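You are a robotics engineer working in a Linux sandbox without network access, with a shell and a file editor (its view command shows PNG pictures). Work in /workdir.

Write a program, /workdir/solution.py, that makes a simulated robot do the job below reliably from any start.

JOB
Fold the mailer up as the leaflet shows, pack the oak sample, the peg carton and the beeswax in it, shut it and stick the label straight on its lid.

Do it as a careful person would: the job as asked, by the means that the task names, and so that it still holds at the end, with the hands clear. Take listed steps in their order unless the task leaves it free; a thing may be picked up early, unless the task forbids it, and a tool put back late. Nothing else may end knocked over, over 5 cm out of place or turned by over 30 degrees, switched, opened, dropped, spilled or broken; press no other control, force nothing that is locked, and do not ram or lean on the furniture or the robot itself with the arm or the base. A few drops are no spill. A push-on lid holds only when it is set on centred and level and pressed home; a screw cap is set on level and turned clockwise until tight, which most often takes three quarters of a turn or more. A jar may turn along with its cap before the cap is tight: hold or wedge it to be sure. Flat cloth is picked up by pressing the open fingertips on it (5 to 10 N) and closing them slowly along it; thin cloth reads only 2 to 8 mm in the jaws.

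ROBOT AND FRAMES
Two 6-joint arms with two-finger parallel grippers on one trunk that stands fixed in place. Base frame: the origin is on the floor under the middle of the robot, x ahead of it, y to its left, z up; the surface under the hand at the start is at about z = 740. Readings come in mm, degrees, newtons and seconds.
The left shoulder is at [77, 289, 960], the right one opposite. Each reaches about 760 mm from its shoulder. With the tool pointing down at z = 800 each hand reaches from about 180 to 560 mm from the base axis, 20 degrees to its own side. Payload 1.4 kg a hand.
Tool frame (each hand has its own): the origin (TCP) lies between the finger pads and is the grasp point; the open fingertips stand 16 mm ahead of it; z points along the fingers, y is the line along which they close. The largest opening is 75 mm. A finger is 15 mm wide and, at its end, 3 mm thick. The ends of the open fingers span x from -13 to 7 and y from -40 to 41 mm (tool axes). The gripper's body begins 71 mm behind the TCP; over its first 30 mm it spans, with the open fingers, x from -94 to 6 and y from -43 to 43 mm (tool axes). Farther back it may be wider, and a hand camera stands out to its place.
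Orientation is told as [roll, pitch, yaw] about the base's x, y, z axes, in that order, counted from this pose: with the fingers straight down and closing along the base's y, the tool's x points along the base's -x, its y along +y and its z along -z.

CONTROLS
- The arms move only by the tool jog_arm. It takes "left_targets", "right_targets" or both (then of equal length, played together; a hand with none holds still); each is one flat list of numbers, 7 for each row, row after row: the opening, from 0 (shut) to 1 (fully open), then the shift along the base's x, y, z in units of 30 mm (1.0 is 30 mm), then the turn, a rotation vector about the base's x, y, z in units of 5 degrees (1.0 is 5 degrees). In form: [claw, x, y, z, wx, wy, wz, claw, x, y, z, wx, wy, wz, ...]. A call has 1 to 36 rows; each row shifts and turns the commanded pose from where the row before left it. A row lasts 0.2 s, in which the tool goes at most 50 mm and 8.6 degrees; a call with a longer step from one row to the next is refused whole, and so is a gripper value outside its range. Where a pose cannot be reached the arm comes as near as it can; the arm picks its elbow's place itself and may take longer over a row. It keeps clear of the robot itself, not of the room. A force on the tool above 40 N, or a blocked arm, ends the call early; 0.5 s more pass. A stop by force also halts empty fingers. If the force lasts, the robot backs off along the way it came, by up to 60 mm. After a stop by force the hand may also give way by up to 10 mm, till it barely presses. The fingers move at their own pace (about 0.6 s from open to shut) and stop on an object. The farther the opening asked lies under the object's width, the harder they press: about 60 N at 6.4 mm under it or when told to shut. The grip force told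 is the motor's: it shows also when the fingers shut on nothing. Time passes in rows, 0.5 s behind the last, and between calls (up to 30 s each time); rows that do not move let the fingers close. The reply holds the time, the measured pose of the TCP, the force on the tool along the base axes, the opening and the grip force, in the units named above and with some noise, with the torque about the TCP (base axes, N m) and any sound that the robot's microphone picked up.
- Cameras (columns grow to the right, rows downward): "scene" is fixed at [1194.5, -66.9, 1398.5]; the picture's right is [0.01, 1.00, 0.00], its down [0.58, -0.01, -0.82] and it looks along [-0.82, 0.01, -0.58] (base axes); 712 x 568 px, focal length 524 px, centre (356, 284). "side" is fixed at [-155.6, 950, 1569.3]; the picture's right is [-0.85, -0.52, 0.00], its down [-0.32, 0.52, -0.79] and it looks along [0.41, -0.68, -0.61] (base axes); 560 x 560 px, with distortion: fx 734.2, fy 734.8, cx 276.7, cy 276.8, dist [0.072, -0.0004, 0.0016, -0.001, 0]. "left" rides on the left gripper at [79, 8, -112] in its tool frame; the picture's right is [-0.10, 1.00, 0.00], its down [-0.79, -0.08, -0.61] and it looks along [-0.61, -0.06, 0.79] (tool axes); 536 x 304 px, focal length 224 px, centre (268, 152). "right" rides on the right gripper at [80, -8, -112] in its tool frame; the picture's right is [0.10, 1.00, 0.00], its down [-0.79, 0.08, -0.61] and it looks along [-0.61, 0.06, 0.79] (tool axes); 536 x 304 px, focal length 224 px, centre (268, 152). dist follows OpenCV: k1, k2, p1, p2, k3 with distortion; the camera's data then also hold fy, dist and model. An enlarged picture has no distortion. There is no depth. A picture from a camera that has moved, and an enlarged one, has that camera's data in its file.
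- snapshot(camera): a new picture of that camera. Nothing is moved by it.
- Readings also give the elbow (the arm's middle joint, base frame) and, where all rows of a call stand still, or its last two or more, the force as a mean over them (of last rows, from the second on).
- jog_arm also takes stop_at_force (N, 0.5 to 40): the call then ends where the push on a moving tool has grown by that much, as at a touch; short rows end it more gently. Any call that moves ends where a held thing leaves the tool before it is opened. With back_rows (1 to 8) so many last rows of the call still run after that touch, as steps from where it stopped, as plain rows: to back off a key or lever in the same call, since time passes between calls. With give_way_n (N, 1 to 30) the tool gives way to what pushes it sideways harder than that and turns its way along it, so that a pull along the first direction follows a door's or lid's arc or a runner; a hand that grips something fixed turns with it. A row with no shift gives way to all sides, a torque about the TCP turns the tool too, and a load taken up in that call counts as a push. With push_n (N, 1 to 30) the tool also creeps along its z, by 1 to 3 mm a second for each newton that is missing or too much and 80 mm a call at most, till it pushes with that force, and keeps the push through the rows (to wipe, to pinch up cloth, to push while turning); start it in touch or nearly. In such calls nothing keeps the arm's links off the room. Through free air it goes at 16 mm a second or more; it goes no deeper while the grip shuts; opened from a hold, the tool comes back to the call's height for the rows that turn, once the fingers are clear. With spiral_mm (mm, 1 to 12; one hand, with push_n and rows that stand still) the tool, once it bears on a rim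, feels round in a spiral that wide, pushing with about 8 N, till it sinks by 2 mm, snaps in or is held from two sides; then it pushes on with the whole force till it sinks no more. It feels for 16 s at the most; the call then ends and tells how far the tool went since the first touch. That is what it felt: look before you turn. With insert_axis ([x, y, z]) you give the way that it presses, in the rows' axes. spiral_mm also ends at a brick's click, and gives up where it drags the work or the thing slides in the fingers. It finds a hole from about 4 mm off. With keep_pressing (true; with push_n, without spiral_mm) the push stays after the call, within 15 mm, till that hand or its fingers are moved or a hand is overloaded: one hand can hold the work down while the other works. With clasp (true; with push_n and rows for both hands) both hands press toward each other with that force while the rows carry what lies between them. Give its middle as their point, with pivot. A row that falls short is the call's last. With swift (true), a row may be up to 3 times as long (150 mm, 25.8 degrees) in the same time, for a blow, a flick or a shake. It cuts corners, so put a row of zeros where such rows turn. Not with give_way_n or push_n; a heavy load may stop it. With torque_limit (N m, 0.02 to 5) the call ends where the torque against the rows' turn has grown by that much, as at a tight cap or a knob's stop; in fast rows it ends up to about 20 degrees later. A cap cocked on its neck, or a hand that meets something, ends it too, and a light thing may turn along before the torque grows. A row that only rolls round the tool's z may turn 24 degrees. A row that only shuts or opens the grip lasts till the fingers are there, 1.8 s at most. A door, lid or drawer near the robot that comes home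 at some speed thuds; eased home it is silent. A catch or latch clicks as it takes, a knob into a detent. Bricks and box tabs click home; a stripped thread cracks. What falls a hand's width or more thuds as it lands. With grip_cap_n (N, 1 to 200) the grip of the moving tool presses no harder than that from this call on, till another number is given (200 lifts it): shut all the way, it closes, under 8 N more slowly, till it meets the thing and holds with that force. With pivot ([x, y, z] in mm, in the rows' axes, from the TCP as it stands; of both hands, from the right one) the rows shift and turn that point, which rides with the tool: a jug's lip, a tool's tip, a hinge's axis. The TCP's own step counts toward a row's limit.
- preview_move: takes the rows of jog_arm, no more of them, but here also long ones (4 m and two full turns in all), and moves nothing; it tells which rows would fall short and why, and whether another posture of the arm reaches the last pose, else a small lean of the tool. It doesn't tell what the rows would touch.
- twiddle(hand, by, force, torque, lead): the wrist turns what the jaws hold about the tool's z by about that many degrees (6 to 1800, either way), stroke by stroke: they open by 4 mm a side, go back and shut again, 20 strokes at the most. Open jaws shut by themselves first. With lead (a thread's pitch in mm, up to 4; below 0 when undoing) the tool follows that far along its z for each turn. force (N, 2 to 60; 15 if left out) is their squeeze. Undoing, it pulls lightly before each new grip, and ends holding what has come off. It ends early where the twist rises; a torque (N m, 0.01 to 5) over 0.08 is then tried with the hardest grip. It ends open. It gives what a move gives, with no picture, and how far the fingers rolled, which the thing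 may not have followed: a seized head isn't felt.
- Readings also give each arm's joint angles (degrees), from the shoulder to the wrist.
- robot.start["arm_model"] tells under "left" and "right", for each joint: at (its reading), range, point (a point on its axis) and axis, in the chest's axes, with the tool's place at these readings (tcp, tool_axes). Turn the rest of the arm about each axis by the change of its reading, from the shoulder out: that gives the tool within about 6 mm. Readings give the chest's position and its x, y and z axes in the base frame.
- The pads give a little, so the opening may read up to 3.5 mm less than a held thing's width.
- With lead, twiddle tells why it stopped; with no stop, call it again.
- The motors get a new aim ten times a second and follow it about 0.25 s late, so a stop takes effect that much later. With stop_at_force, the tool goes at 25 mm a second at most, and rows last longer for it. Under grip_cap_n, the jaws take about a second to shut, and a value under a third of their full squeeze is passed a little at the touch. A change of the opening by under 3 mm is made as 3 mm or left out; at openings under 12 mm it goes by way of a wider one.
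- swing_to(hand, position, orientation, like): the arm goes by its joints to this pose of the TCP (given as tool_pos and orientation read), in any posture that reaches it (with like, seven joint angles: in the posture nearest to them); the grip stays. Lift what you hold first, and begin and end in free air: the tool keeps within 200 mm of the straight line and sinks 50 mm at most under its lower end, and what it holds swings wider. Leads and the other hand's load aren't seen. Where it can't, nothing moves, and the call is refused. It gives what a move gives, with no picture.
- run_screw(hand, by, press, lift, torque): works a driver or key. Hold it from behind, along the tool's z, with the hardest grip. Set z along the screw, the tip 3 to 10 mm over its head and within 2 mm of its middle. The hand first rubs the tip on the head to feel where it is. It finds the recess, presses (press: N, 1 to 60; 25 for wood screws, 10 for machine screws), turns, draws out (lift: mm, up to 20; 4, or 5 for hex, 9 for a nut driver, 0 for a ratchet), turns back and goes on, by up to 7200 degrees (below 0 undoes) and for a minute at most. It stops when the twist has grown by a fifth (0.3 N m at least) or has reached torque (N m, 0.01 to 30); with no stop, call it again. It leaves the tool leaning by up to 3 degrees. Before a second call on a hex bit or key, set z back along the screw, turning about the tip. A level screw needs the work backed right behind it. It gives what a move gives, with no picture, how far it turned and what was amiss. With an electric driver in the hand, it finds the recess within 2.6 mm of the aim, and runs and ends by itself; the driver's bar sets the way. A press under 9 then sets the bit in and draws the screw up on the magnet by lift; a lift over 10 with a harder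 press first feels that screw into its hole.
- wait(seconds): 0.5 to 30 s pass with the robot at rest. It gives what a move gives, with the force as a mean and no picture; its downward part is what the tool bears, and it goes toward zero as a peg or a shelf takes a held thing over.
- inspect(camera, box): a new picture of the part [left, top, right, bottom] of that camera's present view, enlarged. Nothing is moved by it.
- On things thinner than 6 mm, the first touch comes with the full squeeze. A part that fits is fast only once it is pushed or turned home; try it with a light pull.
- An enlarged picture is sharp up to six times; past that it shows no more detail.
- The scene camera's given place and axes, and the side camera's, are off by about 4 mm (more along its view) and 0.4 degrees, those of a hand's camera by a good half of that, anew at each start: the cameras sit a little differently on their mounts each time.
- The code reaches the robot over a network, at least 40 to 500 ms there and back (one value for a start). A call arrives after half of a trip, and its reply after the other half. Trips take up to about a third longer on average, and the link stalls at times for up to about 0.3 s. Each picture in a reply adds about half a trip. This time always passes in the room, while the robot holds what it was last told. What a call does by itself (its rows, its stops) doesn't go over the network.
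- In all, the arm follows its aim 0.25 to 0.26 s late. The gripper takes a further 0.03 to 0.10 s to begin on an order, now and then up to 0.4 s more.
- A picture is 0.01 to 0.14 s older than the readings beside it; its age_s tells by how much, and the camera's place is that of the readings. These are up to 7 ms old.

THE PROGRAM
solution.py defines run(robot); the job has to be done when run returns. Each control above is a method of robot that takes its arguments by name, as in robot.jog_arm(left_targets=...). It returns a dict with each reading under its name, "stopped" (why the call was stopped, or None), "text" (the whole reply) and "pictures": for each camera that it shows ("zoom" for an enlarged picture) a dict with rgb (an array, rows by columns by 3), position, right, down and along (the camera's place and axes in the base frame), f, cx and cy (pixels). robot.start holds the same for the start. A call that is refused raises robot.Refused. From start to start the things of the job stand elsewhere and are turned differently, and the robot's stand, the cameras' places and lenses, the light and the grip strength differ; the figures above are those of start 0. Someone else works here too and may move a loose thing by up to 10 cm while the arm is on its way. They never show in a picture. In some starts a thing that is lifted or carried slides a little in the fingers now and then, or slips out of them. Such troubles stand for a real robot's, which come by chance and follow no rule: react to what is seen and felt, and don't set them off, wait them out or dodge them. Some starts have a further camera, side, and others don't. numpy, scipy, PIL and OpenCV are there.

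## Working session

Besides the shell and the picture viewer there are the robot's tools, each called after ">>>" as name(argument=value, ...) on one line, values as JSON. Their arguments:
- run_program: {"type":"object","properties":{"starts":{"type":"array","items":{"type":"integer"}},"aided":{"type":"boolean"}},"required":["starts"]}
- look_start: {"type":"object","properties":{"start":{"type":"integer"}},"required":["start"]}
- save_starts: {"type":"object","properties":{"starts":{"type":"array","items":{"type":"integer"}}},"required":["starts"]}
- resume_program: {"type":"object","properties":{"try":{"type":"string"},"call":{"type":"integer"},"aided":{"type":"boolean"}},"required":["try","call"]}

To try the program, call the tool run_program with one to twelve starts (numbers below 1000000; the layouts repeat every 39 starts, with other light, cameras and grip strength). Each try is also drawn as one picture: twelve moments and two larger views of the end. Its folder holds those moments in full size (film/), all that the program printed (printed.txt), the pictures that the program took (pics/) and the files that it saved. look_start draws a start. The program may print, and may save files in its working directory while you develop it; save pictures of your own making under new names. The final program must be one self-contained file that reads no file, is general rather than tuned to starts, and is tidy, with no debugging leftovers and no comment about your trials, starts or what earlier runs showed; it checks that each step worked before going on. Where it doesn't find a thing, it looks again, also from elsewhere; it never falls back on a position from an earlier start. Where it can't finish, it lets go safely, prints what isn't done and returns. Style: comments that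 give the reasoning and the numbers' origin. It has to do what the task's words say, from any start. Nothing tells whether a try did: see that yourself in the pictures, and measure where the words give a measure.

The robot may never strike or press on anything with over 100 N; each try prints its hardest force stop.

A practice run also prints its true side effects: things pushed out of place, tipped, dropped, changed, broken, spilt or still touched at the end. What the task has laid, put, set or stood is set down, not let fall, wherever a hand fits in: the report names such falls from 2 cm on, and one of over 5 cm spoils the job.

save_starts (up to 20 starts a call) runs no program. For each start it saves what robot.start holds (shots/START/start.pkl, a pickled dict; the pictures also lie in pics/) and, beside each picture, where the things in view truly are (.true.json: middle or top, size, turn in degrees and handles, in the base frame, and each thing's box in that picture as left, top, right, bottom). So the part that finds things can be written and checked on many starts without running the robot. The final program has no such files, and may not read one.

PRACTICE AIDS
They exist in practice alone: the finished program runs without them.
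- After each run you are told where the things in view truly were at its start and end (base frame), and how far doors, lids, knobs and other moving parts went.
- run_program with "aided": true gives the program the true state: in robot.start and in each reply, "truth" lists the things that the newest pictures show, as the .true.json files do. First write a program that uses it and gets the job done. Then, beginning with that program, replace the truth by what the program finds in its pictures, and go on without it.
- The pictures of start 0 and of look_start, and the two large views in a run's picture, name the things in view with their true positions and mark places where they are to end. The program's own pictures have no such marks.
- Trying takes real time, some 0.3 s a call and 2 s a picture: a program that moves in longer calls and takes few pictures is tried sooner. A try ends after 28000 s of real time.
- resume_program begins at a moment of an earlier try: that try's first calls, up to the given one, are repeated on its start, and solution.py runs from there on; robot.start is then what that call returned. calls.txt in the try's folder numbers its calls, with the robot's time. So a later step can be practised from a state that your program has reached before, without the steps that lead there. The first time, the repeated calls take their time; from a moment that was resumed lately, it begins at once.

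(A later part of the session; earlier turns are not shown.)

```bash
cd /workdir; cat src/a_geo.py src/d_move.py
```

```text
import cv2
import numpy as np
from scipy.spatial.transform import Rotation

X, Y, Z = np.eye(3)
TABLE = 740.0
CARD = 3.0
HANDS = ("left", "right")


# ---------------------------------------------------------------- poses (4 x 4, mm and degrees)

def unit(v):
    return np.asarray(v, float) / np.linalg.norm(v)


def pose(R, p):
    T = np.eye(4)
    T[:3, :3], T[:3, 3] = R, p
    return T


def shift(x=0.0, y=0.0, z=0.0):
    return pose(np.eye(3), (x, y, z))


def spin(axis, degrees, about=(0, 0, 0)):
    """A turn about the line through `about` along the unit vector `axis`."""
    x, y, z = axis
    K = np.array([[0, -z, y], [z, 0, -x], [-y, x, 0]])
    R = np.eye(3) + np.sin(np.radians(degrees)) * K + (1 - np.cos(np.radians(degrees))) * K @ K
    return pose(R, about - R @ about)


def nudge(six, about):
    """A turn by the rotation vector six[3:] about a point, then a shift by six[:3]."""
    angle = np.linalg.norm(six[3:])
    return shift(*six[:3]) @ spin(six[3:] / max(angle, 1e-12), angle, about)


def between(A, B):
    """The shift and the rotation vector that take pose A to pose B."""
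    return np.r_[B[:3, 3] - A[:3, 3], Rotation.from_matrix(B[:3, :3] @ A[:3, :3].T).as_rotvec(degrees=True)]


def inverse(T):
    return pose(T[:3, :3].T, -T[:3, :3].T @ T[:3, 3])


def apply(T, points):
    return np.asarray(points, float) @ T[:3, :3].T + T[:3, 3]


def cos(degrees):
    return np.cos(np.radians(degrees))


def sin(degrees):
    return np.sin(np.radians(degrees))


# ---------------------------------------------------------------- the blank

def mirrored(half):
    return half + [(-u, v) for u, v in reversed(half)]


def blank_panels():
    """name -> (parent, point on the crease, crease axis, outline), as the blank lies flat."""
    notch = [(11 * cos(a), -127.5 + 11 * sin(a)) for a in (70, 35, 0)]
    corner = [(55 + 22 * cos(a), 283 + 22 * sin(a)) for a in (0, 22, 45, 68, 90)]
    panels = {
        "floor": (None, (0, 0), X, mirrored([(93.2, -59), (93.2, 59)])),
        "front": ("floor", (0, -59), -X, mirrored(notch + [(90.3, -127.5), (90.3, -59)])),
        "back": ("floor", (0, 59), X, mirrored([(90.3, 59), (90.3, 128)])),
        "lid": ("back", (0, 128), X, mirrored([(82.4, 128), (82.4, 243)])),
        "tuck": ("lid", (0, 243), X, mirrored([(77, 243)] + corner)),
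    }
    ear = [(90, 62), (141, 62), (144, 65), (144, 110.5), (119, 124), (90, 125.3)]
    one_side = {
        "front ear": ("front", 90, [(u, -v) for u, v in ear]),
        "back ear": ("back", 90, ear),
        "outer": ("floor", 93.2, [(93.2, -60.2), (162.3, -60.2), (162.3, 60.2), (93.2, 60.2)]),
        "top": ("outer", 162.3, [(162.3, -56.3), (169.2, -56), (169.2, 56), (162.3, 56.3)]),
        "inner": ("top", 169.2, [(169.2, -56), (235.3, -52.8), (235.3, 52.8), (169.2, 56)]),
        "wing": ("lid", 81.7, [(81.7, 130.5), (91, 131.4), (99.3, 134.6), (111.2, 142.7), (124, 155.2),
                               (136.6, 171.6), (141, 179.4), (141, 214.5), (81.7, 236)]),
    }
    for side, s in (("right", 1), ("left", -1)):
        for name, (parent, crease, outline) in one_side.items():
            parent = f"{side} {parent}" if parent in one_side else parent
            panels[f"{side} {name}"] = (parent, (s * crease, 0), -s * Y, [(s * u, v) for u, v in outline])
    return {name: (parent, np.array([*at, CARD / 2]), axis, np.array([(u, v, CARD / 2) for u, v in outline]))
            for name, (parent, at, axis, outline) in panels.items()}


PANELS = blank_panels()
CREASES = list(PANELS)[1:]


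def panel_frames(floor, angles):
    """name -> the pose that carries the flat blank's coordinates to where that panel is."""
    frames = {"floor": floor}
    for name in CREASES:
        parent, at, axis, _ = PANELS[name]
        frames[name] = frames[parent] @ spin(axis, angles.get(name, 0.0), at)
    return frames


def lineage(name):
    """The creases between the floor and a panel."""
    return [] if name == "floor" else lineage(PANELS[name][0]) + [name]


def panel_map():
    """Which panel (counted from 1) each square millimetre of the flat blank belongs to."""
    owner = np.zeros((640, 640), np.uint8)
    for k, (_, _, _, outline) in enumerate(PANELS.values()):
        cv2.fillPoly(owner, [np.round((outline[:, :2] + 320) * 8).astype(np.int32)], k + 1, shift=3)
    return owner


OWNER = panel_map()


def owner_at(points):
    ij = np.clip(np.nan_to_num(points[..., :2]) + 320.5, 0, 639).astype(int)
    return OWNER[ij[..., 1], ij[..., 0]]


def edge_samples():
    """A point every 4 mm round each panel: its panel, place and outward normal, and whether the edge is cut."""
    panel, points, normals = [], [], []
    for k, (_, _, _, outline) in enumerate(PANELS.values()):
        following = np.roll(outline, -1, 0)
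        sense = np.sign(np.cross(outline, following)[:, 2].sum())
        for a, b in zip(outline, following):
            n = max(1, int(np.linalg.norm(b - a) / 4))
            panel += [k] * n
            points += [a + (b - a) * (i + 0.5) / n for i in range(n)]
            normals += [sense * np.cross(unit(b - a), Z)] * n
    panel, points, normals = np.array(panel), np.array(points), np.array(normals)
    cut = np.ones(len(panel), bool)
    for k, (parent, at, axis, _) in enumerate(PANELS.values()):
        if parent:
            on_crease = np.linalg.norm(np.cross(points - at, axis), axis=1) < 1
            beside = owner_at(points + 2 * normals) == k + 1
            cut &= ~(on_crease & ((panel == k) | beside))
    return panel, points, normals, cut


EDGE_PANEL, EDGE_POINT, EDGE_NORMAL, EDGE_CUT = edge_samples()


# ---------------------------------------------------------------- kinematics

REAL_JOINTS = [0, 1, 3, 4, 5, 6]


class Chain:
    """Kinematics of one arm, from the table in robot.start."""

    def __init__(self, start, hand):
        model = start["arm_model"][hand]
        chest = pose(np.array(start["chest axes"], float).T, start["chest position"])
        self.at = np.array(model["at"])[REAL_JOINTS]
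        self.limits = np.array(model["range"])[REAL_JOINTS]
        self.points = apply(chest, np.array(model["point"])[REAL_JOINTS])
        self.axes = np.array([unit(chest[:3, :3] @ a) for a in np.array(model["axis"])[REAL_JOINTS]])
        self.tool = chest @ pose(Rotation.from_matrix(np.array(model["tool_axes"]).T).as_matrix(), model["tcp"])

    def forward(self, q):
        """The tool's pose, and each joint's point and axis."""
        T, points, axes = np.eye(4), np.zeros((6, 3)), np.zeros((6, 3))
        for k in range(6):
            points[k], axes[k] = T[:3, :3] @ self.points[k] + T[:3, 3], T[:3, :3] @ self.axes[k]
            T = T @ spin(self.axes[k], q[k] - self.at[k], self.points[k])
        return T @ self.tool, points, axes

    def jacobian(self, q):
        """mm and degrees at the TCP for each degree of each joint."""
        tool, points, axes = self.forward(q)
        return np.vstack([np.radians(np.cross(axes, tool[:3, 3] - points)).T, axes.T])

    def solve(self, tool, q):
        """The joint angles for a pose, sought from q on, and how far they miss it (a degree counts as 4 mm)."""
        weight = np.array([1, 1, 1, 4, 4, 4.0])
        for _ in range(40):
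            miss = between(self.forward(q)[0], tool) * weight
            if np.abs(miss).max() < 0.05:
                break
            J = self.jacobian(q) * weight[:, None]
            step = np.linalg.solve(J.T @ J + 0.05 * np.eye(6), J.T @ miss)
            q = np.clip(q + step * min(1, 20 / np.abs(step).max()), *self.limits.T)
        return q, np.abs(miss).max()


# ---------------------------------------------------------------- moving

OPEN = 75.0
ROW = 0.2
# Degrees that each joint gives for a newton metre.
GIVE = np.array([0.72, 0.72, 0.72, 5.7, 5.7, 5.7])


class Aim:
    """Where a hand is to be: its true pose, its opening, and the force that it is to put on the tool point `at`."""

    def __init__(self, tool, width, force=(0, 0, 0), at=(0, 0, 16)):
        self.tool, self.width, self.force, self.at = tool, width, np.array(force, float), np.array(at, float)

    def moved(self, T):
        return Aim(T @ self.tool, self.width, T[:3, :3] @ self.force, self.at)

    def but(self, width=None, force=None):
        return Aim(self.tool, self.width if width is None else width, self.force if force is None else force, self.at)

    def toward(self, other, share):
        tool = nudge(between(self.tool, other.tool) * share, self.tool[:3, 3]) @ self.tool
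        return Aim(tool, other.width, self.force + (other.force - self.force) * share, other.at)


def aim(point, camera, lean=(0, 0), width=0.0, force=(0, 0, 0), at=(0, 0, 16)):
    """The hand with its point `at` on `point`, fingers down, the camera's side toward the bearing `camera`,
    and its top leant toward +u and then toward +v by `lean`."""
    turn = spin(-X, lean[1]) @ spin(Y, lean[0]) @ spin(Z, camera) @ spin(X, 180)
    return Aim(shift(*point) @ turn @ shift(*-np.array(at, float)), width, force, at)


def fingertip(width, finger=0):
    """The corners of a fingertip (+1 or -1 along the tool's y), or of both (0)."""
    sides = [s * (width / 2 + y) for s in ([finger] if finger else [1, -1]) for y in (0, 4.5)]
    return np.array([(x, y, 16.3) for x in (-8.5, 7) for y in sides])


def touch(point, way, camera, lean=(0, 0), width=0.0, force=(0, 0, 0), finger=0):
    """As `aim`, with the fingertip that leads along `way` just touching the plane across it at `point`."""
    corners = fingertip(width, finger)
    middle = corners.mean(0)
    turn = aim(point, camera, lean).tool[:3, :3]
    ahead = ((corners - middle) @ turn.T @ way).max()
    return aim(np.array(point) - ahead * np.array(way), camera, lean, width, force, middle)


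class Arm:
    """Turns aims into rows. The joints stick till the command leads them by a certain angle, which is learnt."""

    def __init__(self, world, hand, start):
        self.world, self.hand, self.chain = world, hand, world.chains[hand]
        self.lead = np.outer([-1, 1], [0.3, 1.0, 0.8, 0.6, 0.6, 0.4])
        self.way = np.zeros(6)
        self.read(start)
        self.command, self.aim, self.aim_q = self.told, Aim(self.tool(), OPEN), self.q

    def read(self, reply):
        turn = Rotation.from_euler("xyz", reply[self.hand + "_orientation"], degrees=True).as_matrix()
        self.told = pose(turn @ np.diag([-1.0, 1, -1]), reply[self.hand + "_tool_pos"])
        self.q = self.chain.solve(self.told, np.array(reply[self.hand + "_joint angles"])[REAL_JOINTS])[0]
        self.width = reply[self.hand + "_width"]
        self.force = np.array(reply[self.hand + "_contact_force"])

    def tool(self):
        return self.world.correction(self.hand, self.q, self.way) @ self.told

    def torques(self, q, goal):
        wrench = np.r_[goal.force, np.cross(goal.tool[:3, :3] @ goal.at, goal.force) * np.radians(1)]
        return wrench @ self.chain.jacobian(q) / np.radians(1) / 1000

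    def row(self, goal):
        q = self.aim_q
        for _ in range(2):
            q = self.chain.solve(inverse(self.world.correction(self.hand, q, self.way)) @ goal.tool, q)[0]
        told = inverse(self.world.correction(self.hand, q, self.way)) @ goal.tool
        load = GIVE * self.torques(q, goal)
        change = q - self.aim_q + 0.3 * (load - GIVE * self.torques(self.aim_q, self.aim))
        self.way = np.clip(self.way + change / 0.1, -1, 1)
        lead = self.lead.mean(0) + (self.lead[1] - self.lead[0]) / 2 * self.way + load
        command = self.chain.forward(q + lead)[0] @ inverse(self.chain.forward(q)[0]) @ told
        step = between(self.command, command)
        self.command, self.aim, self.aim_q = command, goal, q
        n = int(max(np.linalg.norm(step[:3]) / 48, np.linalg.norm(step[3:]) / 8.3)) + 1
        return [[goal.width / OPEN, *(step[:3] / n / 30), *(step[3:] / n / 5)]] * n

    def learn(self):
        lead = self.chain.solve(self.command, self.q)[0] - self.q
        for side, moved in enumerate((self.way < -0.99, self.way > 0.99)):
            self.lead[side, moved] += 0.7 * np.clip(lead - self.lead[side], -0.8, 0.8)[moved]

    def restart(self):
        """Lets the next move set out from where the hand is, not from where it was to be."""
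        self.aim, self.aim_q = Aim(self.tool(), self.aim.width), self.q


class Rig:
    """The robot, as told in the world's true frame."""

    def __init__(self, robot):
        self.robot = robot
        self.world = World(robot.start)
        self.arms = {hand: Arm(self.world, hand, robot.start) for hand in HANDS}
        for hand in HANDS:
            self.world.mounts[hand] = find_mount(View(robot.start["pictures"][hand]), hand)[0]

    def call(self, tool, **arguments):
        return getattr(self.robot, tool)(**arguments)

    def play(self, paths, speed, rest=0, **options):
        """Takes each hand through its aims (the hands' n-th aims together) at `speed` mm a second."""
        rows = {hand: [] for hand in paths}
        for k in range(max(map(len, paths.values()))):
            legs = {hand: (self.arms[hand].aim, path[min(k, len(path) - 1)]) for hand, path in paths.items()}
            count = 1
            for begin, end in legs.values():
                change = between(begin.tool, end.tool)
                length = max(np.linalg.norm(change[:3]), np.linalg.norm(change[3:]) * 3,
                             np.linalg.norm(end.force - begin.force) * 2)
                count = max(count, length / (speed * ROW), np.linalg.norm(change[3:]) / 7.5)
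            count = int(np.ceil(count - 0.05))
            for i in range(count):
                for hand, (begin, end) in legs.items():
                    rows[hand] += self.arms[hand].row(begin.toward(end, (i + 1) / count))
                for made in rows.values():
                    made += [[made[-1][0]] + [0] * 6] * (max(map(len, rows.values())) - len(made))
        for made in rows.values():
            made += [[made[-1][0]] + [0] * 6] * rest
        total = max(map(len, rows.values()))
        for first in range(0, total, 36):
            reply = self.call("jog_arm", **options, **{
                hand + "_targets": [float(x) for row in made[first:first + 36] for x in row] for hand, made in rows.items()})
            for arm in self.arms.values():
                arm.read(reply)
            if reply["stopped"] or "out of reach" in reply["text"]:
                self.trouble(reply)
        return reply

    def trouble(self, reply):
        print("TROUBLE", reply["stopped"], [l for l in reply["text"].split("\n") if "out of reach" in l])

    def go(self, speed=170, within=None, **paths):
        """Through free air; with `within`, it corrects till the fingertips are so many mm from the last aims."""
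        for _ in range(4):
            for hand in paths:
                self.arms[hand].restart()
            self.play(paths, speed, rest=1 if within else 0)
            for hand in paths:
                self.arms[hand].learn()
            paths = {hand: path[-1:] for hand, path in paths.items() if within and np.linalg.norm(
                apply(self.arms[hand].tool(), path[-1].at) - apply(path[-1].tool, path[-1].at)) > within}
            if not paths:
                break

    def push(self, speed=50, rest=0, **paths):
        """In touch with something: the lag tells nothing about the joints' friction then."""
        return self.play(paths, speed, rest)

    def view(self, name, picture=None):
        view = View(picture or self.call("snapshot", camera=name)["pictures"][name])
        view.name = name
        if name in HANDS:
            view.q, view.way = self.arms[name].q, self.arms[name].way
        self.world.place(view)
        view.hidden = np.maximum(*(hand_mask(view, arm.tool(), arm.width) for arm in self.arms.values()))
        return view

    def look(self, *names, **options):
        return self.world.fit([self.view(name) for name in names], **options)
```

```bash
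cd /workdir; cat src/b_see.py src/c_world.py
```

```text
# ---------------------------------------------------------------- pictures

def balanced(rgb):
    """Takes out a camera's colour cast: the wooden table gets 0.68 of its red as blue, the card 2.2 times."""
    red, green, blue = rgb[::3, ::3].reshape(-1, 3).T + 1
    tints = []
    for ratio, kind in ((0.68, (red > 1.2 * blue) & (red > 70) & (green > 0.75 * red) & (green < 0.97 * red)),
                        (2.2, (blue > 1.65 * red) & (blue > 55) & (green > 1.25 * red))):
        if kind.mean() > 0.03:
            tints.append(np.median(blue[kind] / red[kind]) / ratio)
    tint = np.clip(np.mean(tints), 0.8, 1.25) if tints else 1.0
    return rgb * np.float32([tint ** 0.5, 1, tint ** -0.5])


class View:
    """A picture with its camera."""

    def __init__(self, picture):
        self.rgb = balanced(np.asarray(picture["rgb"]).astype(np.float32))
        axes = np.array([picture["right"], picture["down"], picture["along"]], float).T
        self.told = pose(Rotation.from_matrix(axes).as_matrix(), picture["position"])
        self.camera = self.told
        self.f = np.array([picture["f"], picture.get("fy", picture["f"])])
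        self.centre = np.array([picture["cx"], picture["cy"]]) - 0.5
        self.dist = picture.get("dist")
        self.size = np.array(self.rgb.shape[1::-1])

    def project(self, points):
        d = apply(inverse(self.camera), points)
        xy = d[..., :2] / np.maximum(d[..., 2:], 1e-3)
        if self.dist is not None:
            k1, k2, p1, p2, k3 = self.dist
            x, y = xy[..., 0], xy[..., 1]
            r2 = np.minimum(x * x + y * y, 2.0)
            k = 1 + r2 * (k1 + r2 * (k2 + r2 * k3))
            xy = np.stack([x * k + 2 * p1 * x * y + p2 * (r2 + 2 * x * x),
                           y * k + 2 * p2 * x * y + p1 * (r2 + 2 * y * y)], -1)
        return xy * self.f + self.centre

    def depth(self, points):
        return (np.asarray(points, float) - self.camera[:3, 3]) @ self.camera[:3, 2]

    def shows(self, points, margin=0):
        p = self.project(points)
        return (self.depth(points) > 30) & np.all((p >= margin) & (p <= self.size - 1 - margin), -1)


def pick(image, pixels):
    """The image's values at a table of pixels; not a number outside of it."""
    p = np.clip(pixels, -99, 9999).astype(np.float32)
    return cv2.remap(image, p[..., 0], p[..., 1], cv2.INTER_LINEAR,
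                     borderMode=cv2.BORDER_CONSTANT, borderValue=(np.nan,) * 3)


def robust_step(J, misses, width, prior, start):
    """Least squares that pays little heed to misses far over `width`; `prior` pulls start + step to zero."""
    step = np.zeros(len(start))
    for _ in range(6):
        weight = 1 / (1 + ((misses - J @ step) / width) ** 2) ** 2 / (2 * width) ** 2
        information = J.T @ (J * weight[:, None]) + prior
        step = np.linalg.solve(information, J.T @ (weight * misses) - prior @ start)
    return step, information


def nominal_mount(hand):
    s = 1 if hand == "left" else -1
    axes = [[-0.0975 * s, 0.9952, 0], [-0.7871, -0.077 * s, -0.612], [-0.6091, -0.0597 * s, 0.7908]]
    return pose(Rotation.from_matrix(np.array(axes).T).as_matrix(), (79.5, 7.75 * s, -111.35))


# A finger's outline as its camera sees it, in tool axes with y counted from the pad.
FINGER_BACK = [(6, y, z) for y, z in ((2.67, 14), (3.01, 12), (3.35, 10), (3.89, 7), (4.42, 4), (5.14, 0), (5.84, -4),
                                      (6.55, -8), (7.51, -12), (9.15, -16), (10.83, -20), (12.51, -24), (14.18, -28))]
FINGER_PAD = [(x, 0, z) for x, z in ((-8.12, 13), (-9.93, 11), (-12.52, 8), (-16.12, 4), (-19.13, 0), (-21.68, -4),
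                                     (-24.24, -8), (-26.82, -12), (-29.42, -16), (-31.94, -20))]
FINGER_END = [(6, 1.5, 15.49)]


def find_mount(view, hand):
    """Where the camera truly sits in the tool's frame, from the outline of the dark, fully open fingers."""
    nominal = nominal_mount(hand)
    bright = view.rgb.max(2)
    lines = [(np.array(line) + 37.5 * Y) * (1, s, 1) for s in (1, -1) for line in (FINGER_BACK, FINGER_PAD, FINGER_END)]
    view.camera = nominal
    normals = []
    for line, sense in zip(lines, (1, -1, 0, -1, 1, 0)):
        across = np.gradient(view.project(line), axis=0)[:, ::-1] * (1, -1) if sense else np.array([[0, -1.0]])
        normals += [unit(a) * (sense * np.sign(a[0]) or 1) for a in across]
    points, normals = np.concatenate(lines), np.array(normals)

    def pixels(error):
        view.camera = nudge(error, nominal[:3, 3]) @ nominal
        return view.project(points)

    error = np.zeros(6)
    for reach in (14, 12, 8, 4, 2):
        p = pixels(error)
        steps = np.arange(-reach - 3, reach + 3.1, 0.5)
        line = pick(bright, p[:, None] + normals[:, None] * steps[:, None])
        rise = line[:, 4:] - line[:, :-4]
        contrast = rise / (line[:, :-4] + 15)
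        near = contrast[:, 3:-3].argmax(1)[:, None] + np.arange(7)
        weight = np.maximum(np.take_along_axis(rise, near, 1), 1e-3) ** 2
        misses = (weight * steps[near + 2]).sum(1) / weight.sum(1)
        J = np.stack([((pixels(error + e / 20) - p) * normals).sum(1) * 20 for e in np.eye(6)], 1)
        clear = contrast.max(1) > 0.15
        error = error + robust_step(J[clear], misses[clear], reach / 8,
                                    np.diag(np.array([3, 3, 3, 0.2, 0.2, 0.2]) ** -2), error)[0]
    return nudge(error, nominal[:3, 3]) @ nominal, np.mean(clear & (np.abs(misses) < 0.6))


def hand_mask(view, tool, width):
    """The part of a picture that a gripper covers."""
    mask = np.zeros(view.size[::-1], np.uint8)
    blade = np.array([(7, -1, 17), (7, 4, 17), (-8, -1, 17), (7, 10, -12), (7, 31, -62), (-57, -1, -26), (7, -1, -62),
                      (-98, -1, -44), (-98, 28, -62), (-98, -1, -62)]) + width / 2 * Y
    body = [(x, y, z) for x in (7, -98) for y in (-56, 56) for z in (-60, -100)]
    for part in (blade, blade * (1, -1, 1), body):
        points = apply(tool, part)
        if view.depth(points).min() > 5:
            hull = cv2.convexHull(np.round(np.clip(view.project(points), -3000, 3000)).astype(np.int32))
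            cv2.fillConvexPoly(mask, hull, 1)
    return mask


def first_card(frames, eye, points):
    """How far beyond each point the ray from the eye first meets the blank (mm; below 0 in front of it)."""
    nearest = np.full(len(points), np.inf)
    for k, frame in enumerate(frames.values()):
        back = inverse(frame)
        origin, rays = apply(back, eye), (points - eye) @ back[:3, :3].T
        t = (CARD / 2 - origin[2]) / np.where(np.abs(rays[:, 2]) < 1e-6, 1e-6, rays[:, 2])
        hit = (t > 0) & (owner_at(origin + rays * t[:, None]) == k + 1)
        nearest[hit] = np.minimum(nearest[hit], t[hit])
    return (nearest - 1) * np.linalg.norm(points - eye, axis=1)


class Edges:
    """The blank's edges that a view should show, and where it does show them."""

    def __init__(self, view, frames, hidden):
        eye = view.camera[:3, 3]
        T = np.array(list(frames.values()))[EDGE_PANEL]
        middle = np.einsum("nij,nj->ni", T[:, :3, :3], EDGE_POINT) + T[:, :3, 3]
        out = np.einsum("nij,nj->ni", T[:, :3, :3], EDGE_NORMAL)
        sight = (eye - middle) / np.linalg.norm(eye - middle, axis=1, keepdims=True)
        facing = (sight * T[:, :3, 2]).sum(1)
        points = middle + T[:, :3, 2] * np.sign(facing)[:, None] * CARD / 2
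        across = np.cross(np.cross(T[:, :3, 2], out), sight)
        across /= np.maximum(np.linalg.norm(across, axis=1, keepdims=True), 1e-9)
        across *= np.sign((across * out).sum(1))[:, None]
        scale = view.f[0] / np.maximum(view.depth(points), 1)
        # Against more card an edge shows only by its brown cut face, if that is over a pixel wide.
        gap = np.maximum(3.5, 2.5 / scale)[:, None]
        bare = np.isinf(first_card(frames, eye, points + across * gap))
        cut_width = -CARD * np.sign(facing) * (across * T[:, :3, 2]).sum(1) * scale
        keep = view.shows(points, 4) & (np.abs(facing) > 0.17) & (first_card(frames, eye, points) > -4)
        keep &= bare | (EDGE_CUT & (cut_width > 1.2))
        pixels = view.project(points)
        ij = np.clip(np.round(pixels), 0, view.size - 1).astype(int)
        keep &= hidden[ij[:, 1], ij[:, 0]] == 0
        self.panel, self.points, self.bare = EDGE_PANEL[keep], points[keep], bare[keep]
        self.pixels = pixels[keep]
        along = view.project(self.points + np.cross(T[keep, :3, 2], out[keep]) / 10) - self.pixels
        normal = along[:, ::-1] * (1, -1) / np.maximum(np.linalg.norm(along, axis=1, keepdims=True), 1e-9)
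        # Pixels along the normal for each millimetre that a point moves along x, y and z.
        slope = np.stack([((view.project(self.points + e / 10) - self.pixels) * normal).sum(1) * 10 for e in (X, Y, Z)], 1)
        sense = np.sign((slope * across[keep]).sum(1))[:, None]
        self.normal, self.scale = normal * sense, np.linalg.norm(slope, axis=1)
        self.across = slope * sense / self.scale[:, None]

    def search(self, view, reach):
        """For each point, how many mm outward the nearest end of the blue lies, and whether there is one in reach."""
        n = int(min(self.scale.max() * reach, 100)) + 8
        steps = np.arange(-n, n + 1)
        line = pick(view.rgb, self.pixels[:, None] + self.normal[:, None] * steps[:, None])
        # Wood and cut edges have 0.68 of their red as blue, so this is near zero on both.
        blue = line[..., 2] - 0.68 * line[..., 0]
        card = line[..., 2] > 1.45 * line[..., 0] + 3
        warm = line[..., 0] > 1.12 * line[..., 2] + 2
        k = np.arange(3, len(steps) - 7)
        level = np.where(self.bare, 0.5, 0.62)[:, None] * (blue[:, k - 2] + blue[:, k - 3]) / 2
        edge = card[:, k - 2] & card[:, k - 3] & (blue[:, k] >= level) & (blue[:, k + 1] < level)
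        # Grey beyond an edge is the robot in front of the card.
        edge &= np.where(self.bare[:, None], warm[:, k + 2] | warm[:, k + 4] | warm[:, k + 7],
                         warm[:, k + 1] | warm[:, k + 2] | card[:, k + 4] | card[:, k + 7])
        distance = np.where(edge, np.abs(steps[k] + 0.5), np.inf)
        best, rows = distance.argmin(1), np.arange(len(distance))
        a, b = blue[rows, k[best]], blue[rows, k[best] + 1]
        offset = steps[k[best]] + (a - level[rows, best]) / np.maximum(a - b, 1e-3)
        found = distance.min(1) < np.maximum(self.scale * reach, 2)
        return np.where(found, offset, 0) / self.scale, found


# ---------------------------------------------------------------- what is known

class World:
    """A Kalman filter over the errors of both arms, the fixed cameras, the mailer's place and its creases."""

    def __init__(self, start):
        self.chains = {hand: Chain(start, hand) for hand in HANDS}
        spread = {"mailer": [30, 30, 10], "creases": [0.2] * len(CREASES)}
        for hand in HANDS:
            spread[hand, "joints"] = [1, 1.5, 1.5, 3, 3, 3]
            spread[hand, "base"] = [10, 10, 8, 0.7, 0.7, 0.7]
            spread[hand, "tool"] = [1, 1, 1]
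            spread[hand, "sag"] = [0.15, 0.15, 0.2]
            spread[hand, "play"] = [0.04, 0.03, 0.03, 0.07, 0.07, 0.07]
            spread[hand, "drift"] = DRIFT
        for camera in ("scene", "side"):
            spread[camera] = [5, 5, 5, 0.4, 0.4, 0.4]
        ends = np.cumsum([len(s) for s in spread.values()])
        self.at = {key: np.arange(end - len(s), end) for (key, s), end in zip(spread.items(), ends)}
        self.x = np.zeros(ends[-1])
        self.P = np.diag(np.concatenate(list(spread.values())) ** 2.0)
        for hand in HANDS:
            self.x[self.at[hand, "sag"]] = (0.28, 0.1, 0.42)
            self.x[self.at[hand, "play"]] = (-0.14, -0.02, 0, -0.03, -0.04, -0.08)
        self.mounts = {hand: nominal_mount(hand) for hand in HANDS}
        self.last_seen_at = {hand: self.chains[hand].at for hand in HANDS}

    def floor(self):
        x, y, yaw = self.x[self.at["mailer"]]
        return shift(x, y, TABLE) @ spin(Z, yaw)

    def angles(self):
        return dict(zip(CREASES, self.x[self.at["creases"]]))

    def frames(self):
        return panel_frames(self.floor(), self.angles())

    def reset(self, index, values, spread):
        self.x[index] = values
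        self.P[index, :] = self.P[:, index] = 0
        self.P[index, index] = np.square(spread)

    def expect(self, crease, angle, spread):
        self.reset(self.at["creases"][[CREASES.index(crease)]], angle, spread)

    def loosen(self, mm, degrees):
        """The mailer may have slid by about that much."""
        index = self.at["mailer"]
        self.P[index, index] += np.square([mm, mm, degrees])

    def sag(self, hand, q):
        """What each of the three pitch joints bears: the reach of the next joint's middle, in units of 250 mm."""
        tool, points, axes = self.chains[hand].forward(q)
        middles = np.array([points[3], (points[3] + points[5]) / 2, (points[5] + tool[:3, 3]) / 2])
        return np.cross(middles - points[1:4], -Z) @ axes[1] / (250, 250, 100)

    def correction(self, hand, q, way):
        """The pose that carries the tool from where it is read to where it is."""
        chain, x, at = self.chains[hand], self.x, self.at
        error = x[at[hand, "joints"]] + x[at[hand, "drift"]] + x[at[hand, "play"]] * way
        error[1:4] += x[at[hand, "sag"]] * self.sag(hand, q)
        return (nudge(x[at[hand, "base"]], chain.points[0]) @ chain.forward(q + error)[0]
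                @ shift(*x[at[hand, "tool"]]) @ inverse(chain.forward(q)[0]))

    def place(self, view):
        """Sets the view's camera; returns a point and how the camera moves about it with each unknown."""
        A = np.zeros((6, len(self.x)))
        if view.name not in HANDS:
            about = view.told[:3, 3]
            view.camera = nudge(self.x[self.at[view.name]], about) @ view.told
            A[:, self.at[view.name]] = np.eye(6)
            return about, A
        hand, chain = view.name, self.chains[view.name]
        tool = self.correction(hand, view.q, view.way) @ view.told @ inverse(nominal_mount(hand))
        view.camera = tool @ self.mounts[hand]
        J = chain.jacobian(view.q)
        A[:, self.at[hand, "joints"]] = A[:, self.at[hand, "drift"]] = J
        A[:, self.at[hand, "sag"]] = J[:, 1:4] * self.sag(hand, view.q)
        A[:, self.at[hand, "play"]] = J * view.way
        A[:, self.at[hand, "base"]] = np.eye(6)
        A[:3, self.at[hand, "base"][3:]] = np.radians(np.cross(np.eye(3), tool[:3, 3] - chain.points[0])).T
        A[:3, self.at[hand, "tool"]] = tool[:3, :3]
        return tool[:3, 3], A

    def wander(self, hand, q):
        """The part of an arm's error that no model holds fades as the arm leaves the place where it was seen."""
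        kept = 0.8 * np.exp(-np.linalg.norm(q - self.last_seen_at[hand]) / 60)
        index = self.at[hand, "drift"]
        self.x[index] *= kept
        self.P[index, :] *= kept
        self.P[:, index] *= kept
        self.P[index, index] += (1 - kept ** 2) * np.square(DRIFT)
        self.last_seen_at[hand] = q

    def misses(self, view, reach):
        """How far the view's edges lie from where they are expected, and how the unknowns move them."""
        about, A = self.place(view)
        frames = self.frames()
        edges = Edges(view, frames, view.hidden)
        if len(edges.points) == 0:
            return edges, np.zeros((0, len(self.x))), np.zeros(0), np.zeros(0, bool)
        misses, found = edges.search(view, reach)
        points, across = edges.points, edges.across
        J = -np.hstack([across, np.radians(np.cross(points - about, across))]) @ A
        J[:, self.at["mailer"]] = np.c_[across[:, :2], np.radians(np.cross(points - frames["floor"][:3, 3], across)[:, 2])]
        for k, name in enumerate(CREASES):
            _, at, axis, _ = PANELS[name]
            rides = np.array([name in lineage(panel) for panel in PANELS])[edges.panel]
            moment = np.radians(np.cross(points - apply(frames[name], at), across)) @ frames[name][:3, :3] @ axis
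            J[:, self.at["creases"][k]] = moment * rides
        return edges, J, misses, found

    def fit(self, views, reaches=(12, 8, 5, 3, 2, 2)):
        """Moves the unknowns till the blank's edges lie on those in the views. Returns the share that does."""
        for view in views:
            if view.name in HANDS:
                self.wander(view.name, view.q)
        before, prior = self.x.copy(), np.linalg.inv(self.P)
        for reach in reaches:
            parts = [self.misses(view, reach) for view in views]
            J, misses, found = (np.concatenate([part[k] for part in parts]) for k in (1, 2, 3))
            step, information = robust_step(J[found], misses[found], reach / 3, prior, self.x - before)
            self.x = self.x + step
        self.P = np.linalg.inv(information)
        for view in views:
            self.place(view)
        good = found & (np.abs(misses - J @ step) < 1.2)
        return good.sum(), len(good)


DRIFT = [0.08, 0.1, 0.1, 0.2, 0.2, 0.2]
```

```bash
cd /workdir; cat src/y_dev.py src/z_exp.py mk.sh fake.py body.py dv.py tools.py
```

```text
import pickle, os, copy, time, traceback
np.set_printoptions(precision=1, suppress=True, linewidth=200)
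class Dev(Rig):
    def __init__(s, robot):
        s.n = 0; s.tr = {}; s.log = []; s.fits = []; s.out = open('log.txt', 'a'); s.clock = 0
        s.upd(robot.start); s.cams = {k: View(v) for k, v in robot.start['pictures'].items() if k not in HANDS}
        super().__init__(robot)
        fit = s.world.fit
    def upd(s, r):
        for t in r.get('truth', []): s.tr[t['name']] = t
        if 'truth' in r: s.fresh = [t['name'] for t in r['truth']]
        s.clock = r.get('clock', s.clock)
    def call(s, tool, **a):
        r = super().call(tool, **a); s.n += 1; s.upd(r)
        if tool == 'jog_arm':
            s.log.append(dict(n=s.n, r={k: v for k, v in r.items() if k not in ('truth', 'pictures')}, **{h: (m.command, m.aim.tool, m.aim.force, m.way, m.lead.copy()) for h, m in s.arms.items()}))
            extra = [l for l in r['text'].split('\n') if not any(l.startswith(k) for k in ('clock', 'left_', 'right_', 'chest', 'left joints allow', 'right joints allow'))]
            if extra: s.say('  ', s.n, extra)
        return r
    def say(s, *a): print(*a, file=s.out, flush=True)
    def look(s, *names, **o):
        w = s.world; views = [s.view(n) for n in names]; x, P = w.x.copy(), w.P.copy()
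        g = w.fit(views, **o)
        vs = []
        for v in views:
            v = copy.copy(v); v.rgb = v.rgb.clip(0, 255).astype(np.uint8); vs.append(v.__dict__)
        s.fits.append(dict(n=s.n, views=vs, x0=x, P0=P, x=w.x.copy(), mounts=w.mounts, truth={k: s.tr[k] for k in getattr(s, 'fresh', [])}))
        s.say(f'   look {s.n} {names} {g[0]}/{g[1]} mailer', w.x[w.at['mailer']], 'd', (w.x - x)[w.at['mailer']], ' '.join(f'{s.short(k)}={a:.0f}' for k, a in w.angles().items() if abs(a) > 2))
        return g
    def short(s, k): return ''.join(w[0] for w in k.split()) if ' ' in k else k[:2]
    def zoom(s, name, P, half):
        v = s.cams[name]; p = v.project(P); h = half * v.f[0] / v.depth(P)
        return s.call('inspect', camera=name, box=[int(p[0] - h), int(p[1] - h), int(p[0] + h), int(p[1] + h)])
    def show(s, tag, *hs):
        B = inverse(s.world.floor()); m = s.tr.get('mailer')
        out = f"{s.n} t={s.clock:.0f} {tag}:" + (f" M={m['centre']},{m['yaw']},{m['tilt']}" if m else '')
        for h in hs:
            a = s.arms[h]; p = apply(B @ a.tool(), a.aim.at)
            out += f" | {h[0]} at{p} err{p - apply(B @ a.aim.tool, a.aim.at)} F{B[:3,:3] @ a.force} w{a.width}"
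        out += ' ' + ' '.join(s.short(n[7:]) + f"={s.tr[n]['now']:.0f}" for n in getattr(s, 'fresh', []) if abs(s.tr[n].get('now', 0)) >= 1)
        s.say(out)
    def save(s):
        pickle.dump(dict(start={k: v for k, v in s.robot.start.items() if k != 'pictures'}, log=s.log, fits=s.fits), open('log.pkl', 'wb'))
def run(robot):
    d = Dev(robot)
    try: experiment(d)
    except Exception: print(traceback.format_exc())
    d.save()
def calibrate(d):
    w = d.world; m = d.tr['mailer']; w.reset(w.at['mailer'], [*m['centre'][:2], m['yaw']], [1, 1, .5])
    for h in HANDS: w.fit([d.view(h, d.robot.start['pictures'][h])], (30, 30, 20, 20, 12, 8, 5, 3, 2, 2))
    B = shift(*w.floor()[:3, 3]) @ spin(Z, -90)
    for (u, v, z), cam, lean in (((140, 20, 130), -80, (0, 0)), ((130, -30, 90), -40, (25, -12)), ((130, 60, 100), 0, (0, 10)), ((120, 0, 70), 0, (25, 0))):
        d.go(left=[aim((-u, v, z), -180 - cam, (-lean[0], lean[1]), OPEN).moved(B)], right=[aim((u, v, z), cam, lean, OPEN).moved(B)])
        d.show('cal', *HANDS)
        d.look('left', 'right', reaches=(20, 12, 8, 5, 3, 2, 2))
def experiment(d):
    w = d.world; calibrate(d)
    def F(*aims): return [a.moved(w.floor()) for a in aims]
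    def hold(h, p, cam, lean, f=15):
        a = touch((*p, 3), -Z, cam, lean)
        d.go(**{h: F(a.moved(shift(z=40)), a.moved(shift(z=6)))}); d.push(**{h: F(a, a.but(force=-f * Z))})
    def unhold(h):
        a = d.arms[h].aim; d.push(**{h: [a.but(force=0 * Z)]}); d.go(**{h: [a.but(force=0 * Z).moved(shift(z=40))]})
    def pad(v, z, f, width=OPEN, lean=10): return aim((15, v, z), 0, (0, -lean), width, f, at=(0, width / 2, 16.3))
    d.go(right=F(pad(-135, 40, 0 * Z)))
    hold('left', (-15, 35), 180, (-30, 5))
    d.go(right=F(pad(-131, 6, 0 * Z))); w.loosen(2, 1); d.look('left', 'right')
    d.push(right=F(pad(-130, .8, (0, 0, -1)), pad(-126.5, .8, (0, 5, -.5))), speed=30); d.show('edge', *HANDS)
    def arc(a, f): return pad(-59 - 67.5 * cos(a), .8 + 67.5 * sin(a), (0, f * cos(a) + 2 * sin(a), 2 * cos(a) - f * sin(a)))
    d.push(right=F(arc(3, 5), arc(15, 5), arc(30, 4), arc(45, 1))); d.show('45', *HANDS)
    d.push(right=F(pad(-80, 45, 0 * Z, 60), pad(-61, 45, 0 * Z, 30))); d.show('90', *HANDS)
    d.push(right=F(pad(-125, 55, 0 * Z, 30))); d.show('released', *HANDS)
    w.expect('front', 55, 15); w.loosen(2, 1); d.look('right', 'left')
    unhold('left')
    def behind(a, r=52, gap=0):
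        n = np.array([0, sin(a), cos(a)])
        return touch(np.array([68, -59 - r * cos(a), 1.5 + r * sin(a)]) - (1.5 + gap) * n, n, 0, (28, -25 + max(a - 90, 0) * .3))
    d.go(right=F(behind(40, 60, 15)))
    hold('left', (-70, 30), 180, (-30, 5))
    for top in (100, 115, 130, 145, 160):
        d.push(right=F(*[behind(a) for a in range(55, top + 1, 15)]), speed=70); d.show(f'to {top}', *HANDS)
        d.zoom('scene', w.floor()[:3, 3], 200)
        d.push(right=F(*[behind(a) for a in range(top, 54, -15)], behind(55, 60, 8)), speed=70); d.show(f'released', *HANDS)
    d.call('wait', seconds=10); d.show('waited')
#!/bin/bash
# usage: mk.sh [experiment file] -> solution.py
cd /workdir; cat src/[a-y]_*.py ${1:-src/z_exp.py} > solution.py; python3 -m py_compile solution.py
"""Dry run: a kinematic stand-in for the robot, to catch errors and joint limits."""
import sys,os
from tools import start,truth
import body
g={}; exec(compile(open('/workdir/solution.py').read(),'solution.py','exec'),g); globals().update(g)
class Fake:
    class Refused(Exception): pass
    def __init__(s,i):
        s.start=start(i); s.start['truth']=list(truth(i).values()); s.r=dict(s.start); s.ch={h:Chain(s.start,h) for h in HANDS}
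        s.q={h:s.ch[h].at for h in HANDS}; s.t=0
        s.T={h:pose(Rotation.from_euler('xyz',s.r[h+'_orientation'],degrees=True).as_matrix()@np.diag([-1.,1,-1]),s.r[h+'_tool_pos']) for h in HANDS}
    def jog_arm(s,**k):
        txt='clock'; R={h:np.reshape(k[h+'_targets'],(-1,7)) for h in HANDS if h+'_targets' in k}; N=len(next(iter(R.values()))); assert N<=36 and all(len(r)==N for r in R.values())
        worst={}
        def note(key,val,info): 
            if val<worst.get(key,(1e9,))[0]: worst[key]=(val,info)
        for i in range(N):
            for h,rows in R.items():
                r=rows[i]; assert 0<=r[0]<=1 and np.linalg.norm(r[1:4])*30<=50 and np.linalg.norm(r[4:])*5<=8.6
                s.T[h]=nudge(np.r_[r[1:4]*30,r[4:]*5],s.T[h][:3,3])@s.T[h]
                s.q[h],m=s.ch[h].solve(s.T[h],s.q[h]); mg=np.abs(s.q[h][:,None]-s.ch[h].limits).min(1)-m
                if s.q[h][2]<14: mg[2]=min(mg[2],s.q[h][2]-9)
                note(h+' joint',mg.min(),f'j{mg.argmin()+1} {s.q[h].round()}'); s.r[h+'_width']=max(r[0]*75,0)
            if (i%3==0 or i==N-1) and not os.environ.get('FAST'):
                A={h:body.arm_points(s.ch[h],s.q[h],s.r[h+'_width'],h) for h in HANDS}
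                g=body.gap(A['left'],A['right']); note('gap',g[0],f'{g[1:]} row {i}')
                for h in R:
                    note(h+' bar',*body.bar(A[h])); note(h+' table',*min((p[:,2].min()-740,k) for k,p in A[h].items() if k!='finger'))
        for h in R:
            s.r[h+'_tool_pos']=s.T[h][:3,3]; s.r[h+'_orientation']=Rotation.from_matrix(s.T[h][:3,:3]@np.diag([-1.,1,-1])).as_euler('xyz',degrees=True)
            s.r[h+'_joint angles']=np.insert(s.q[h],2,0)
        for key,(v,info) in worst.items():
            if v<{'joint':5,'gap':18,'bar':22,'table':5}[key.split()[-1]]: txt+=f'\nLIMIT {key} {v:.0f} {info}'
        s.t+=N*.2+.8
        return dict(s.r,text=txt,clock=s.t,stopped=None)
    def snapshot(s,camera): return dict(pictures={camera:s.start['pictures'][camera]})
    def inspect(s,camera,box): return dict(pictures={'zoom':s.start['pictures'][camera]})
World.fit=lambda s,*a,**k:(100,100)
Arm.learn=lambda s:s.lead.fill(0)
find_mount=g['find_mount']=lambda v,h:(nominal_mount(h),1)
os.makedirs('/workdir/tmp/fake',exist_ok=True); os.chdir('/workdir/tmp/fake')
for i in sys.argv[1:]:
    open('log.txt','w').close(); t=time.time(); run(Fake(int(i))); L=open('log.txt').read().split('\n')
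    print('start',i,'cpu',round(time.time()-t,1),[l for l in L if ' t=' in l][-1][:30])
    for k,l in enumerate(L):
        if 'LIMIT' in l: print(l[:230].replace('LIMIT ',''),'<',next((m.split(':')[0] for m in L[k:] if ' t=' in m),''))
"""Point-cloud model of an arm for offline clearance checks."""
from dv import *
from scipy.spatial import ConvexHull, cKDTree
def surf(V,step=7):
    V=np.array(V,float); H=ConvexHull(V); out=[]
    for a,b,c in V[H.simplices]:
        n=int(max(np.linalg.norm(b-a),np.linalg.norm(c-a),np.linalg.norm(b-c))/step)+1
        out+=[a+(b-a)*i/n+(c-a)*j/n for i in range(n+1) for j in range(n+1-i)]
    out=np.array(out); _,k=np.unique(np.round(out/step*1.3),axis=0,return_index=True); return np.vstack([out[k],V[H.vertices]])
def box(x,y,z): return [(a,b,c) for a in x for b in y for c in z]
def cyl(a,b,r):
    a,b=np.array(a,float),np.array(b,float); d=unit(b-a); e=unit(np.cross(d,[.3,.5,.81])); f=np.cross(d,e)
    return [p+r*(cos(t)*e+sin(t)*f) for p in(a,b) for t in range(0,360,30)]
FINGER=np.vstack([surf(box((-8.5,7),(0,4),(16.3,))+box((-33,7),(0,),(-10,))+box((-15,7),(8,),(-10,)),3),
  surf(box((-33,7),(0,),(-10,))+box((-15,7),(8,),(-10,))+[(-56,0,-27),(-98,0,-45),(-98,0,-62),(7,0,-62),(7,28,-62),(-60,28,-62),(-98,10,-62)],5)])
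PALM=np.vstack([surf(box((-94,6),(-43,43),(-62,-101))),surf(cyl((-44,0,-100),(-44,0,-135),33))])
def CAM(s): return np.vstack([surf(box((64,96),(8*s-16,8*s+16),(-98,-130))),surf(box((-15,70),(8*s-12,8*s+12),(-105,-130)))])
CAMS={'left':CAM(1),'right':CAM(-1)}
def hand_points(tool,width,hand):
    f=FINGER+width/2*Y
    return dict(finger=apply(tool,np.vstack([f,f*(1,-1,1)])),palm=apply(tool,PALM),cam=apply(tool,CAMS[hand]))
UC=surf(cyl((0,0,0),(0,0,1),1),.25)
def tube(a,b,r):
    d=b-a; L=np.linalg.norm(d); e=unit(np.cross(d,[.3,.5,.81])); f=np.cross(d/L,e); t=np.linspace(0,1,int(L/12)+2)[:,None,None]; an=np.arange(0,360,20.)[None,:,None]
    side=(a+d*t+r*(cos(an)*e+sin(an)*f)).reshape(-1,3); caps=[(p+k*r*(cos(an)*e+sin(an)*f)).reshape(-1,3) for p in(a,b) for k in(.3,.65)]
    return np.vstack([side]+caps)
def arm_points(ch,q,width,hand):
    T,p,a=ch.forward(q); out=hand_points(T,width,hand); c5=apply(T,(-44,0,-164))
    out['wrist']=np.vstack([tube(c5-a[4]*32,c5+a[4]*98,31),tube(p[3]-a[3]*38,p[3]+a[3]*38,32),tube(p[3],c5,30)])
    out['fore']=tube(p[3],p[2]+(np.cross(a[2],p[3]-p[2]))*-0.1,32)
    return out
def gap(A,B):
    best=(1e9,None,None)
    for k,b in B.items():
        t=cKDTree(b)
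        for j,a in A.items():
            dd=t.query(a,distance_upper_bound=120)[0].min()
            if dd<best[0]: best=(dd,j,k)
    return best
def bar(A):
    return min((np.linalg.norm(np.maximum(np.maximum((-60,-430,800)-p,p-(150,430,865)),0),axis=1).min(),k) for k,p in A.items())
if __name__=='__main__':
    ims=[]
    for i,c in((7,'scene'),(32,'side'),(26,'scene'),(4,'side')):
        s=start(i); v=View(s['pictures'][c]); pts=[]
        for h in HANDS:
            ch=Chain(s,h); pts+=list(arm_points(ch,ch.at,75,h).values()) if h=='left' or c=='scene' else []
        p=v.project(np.vstack(pts)); lo=np.maximum(p.min(0)-20,0).astype(int); hi=(p.max(0)+20).astype(int); k=760/max(hi-lo)
        im=cv2.resize((v.rgb[lo[1]:hi[1],lo[0]:hi[0]]*1.5).clip(0,255).astype(np.uint8),None,fx=k,fy=k,interpolation=cv2.INTER_CUBIC)
        for P in pts:
            cv2.polylines(im,[cv2.convexHull(((v.project(P)-lo+.5)*k).astype(np.int32))],True,(255,255,0),1)
        ims.append(im)
    sheet(ims,2)
import sys,pickle,glob,json,time
from PIL import Image
for f in sorted(glob.glob('/workdir/src/[a-x]_*.py')): exec(compile(open(f).read(),f,'exec'))
np.set_printoptions(precision=2,suppress=True,linewidth=200)
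from tools import truth,start
def draw(w,v,reach=2,k=1.5):
    e,J,m,f=w.misses(v,reach)
    im=cv2.resize(v.rgb.clip(0,255).astype(np.uint8),None,fx=k,fy=k,interpolation=cv2.INTER_CUBIC)
    for p,ok,b,mm in zip(e.pixels,f,e.bare,m):
        cv2.circle(im,tuple(np.round(((p+.5)*k-.5)*8).astype(int)),10,((0,255,0) if b else (0,255,255)) if ok and abs(mm)<1.2 else (255,0,0),-1,cv2.LINE_AA,3)
    return im
def sheet(ims,cols,name='/workdir/tmp/m.png'):
    h=max(i.shape[0] for i in ims); w=max(i.shape[1] for i in ims)
    S=np.zeros((h*(-(-len(ims)//cols)),w*cols,3),np.uint8)
    for k,i in enumerate(ims): S[k//cols*h:k//cols*h+i.shape[0],k%cols*w:k%cols*w+i.shape[1]]=i
    Image.fromarray(S).save(name)
import numpy as np, json, cv2, glob, pickle
from PIL import Image
def load(path):
    c=json.load(open(path.replace('.png','.json')))
    for k in('position','right','down','along'): c[k]=np.array(c[k],float)
    c['rgb']=np.array(Image.open(path).convert('RGB')); return c
def proj(c,P):
    d=np.asarray(P,float)-c['position']; z=d@c['along']
    return np.stack([c['cx']+c['f']*(d@c['right'])/z, c['cy']+c['f']*(d@c['down'])/z],-1)
def truth(i):
    d={}
    for f in glob.glob(f'/workdir/shots/{i}/pics/*.true.json'):
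        for t in json.load(open(f))['things']: d[t['name']]=t
    return d
def start(i): return pickle.load(open(f'/workdir/shots/{i}/start.pkl','rb'))
```

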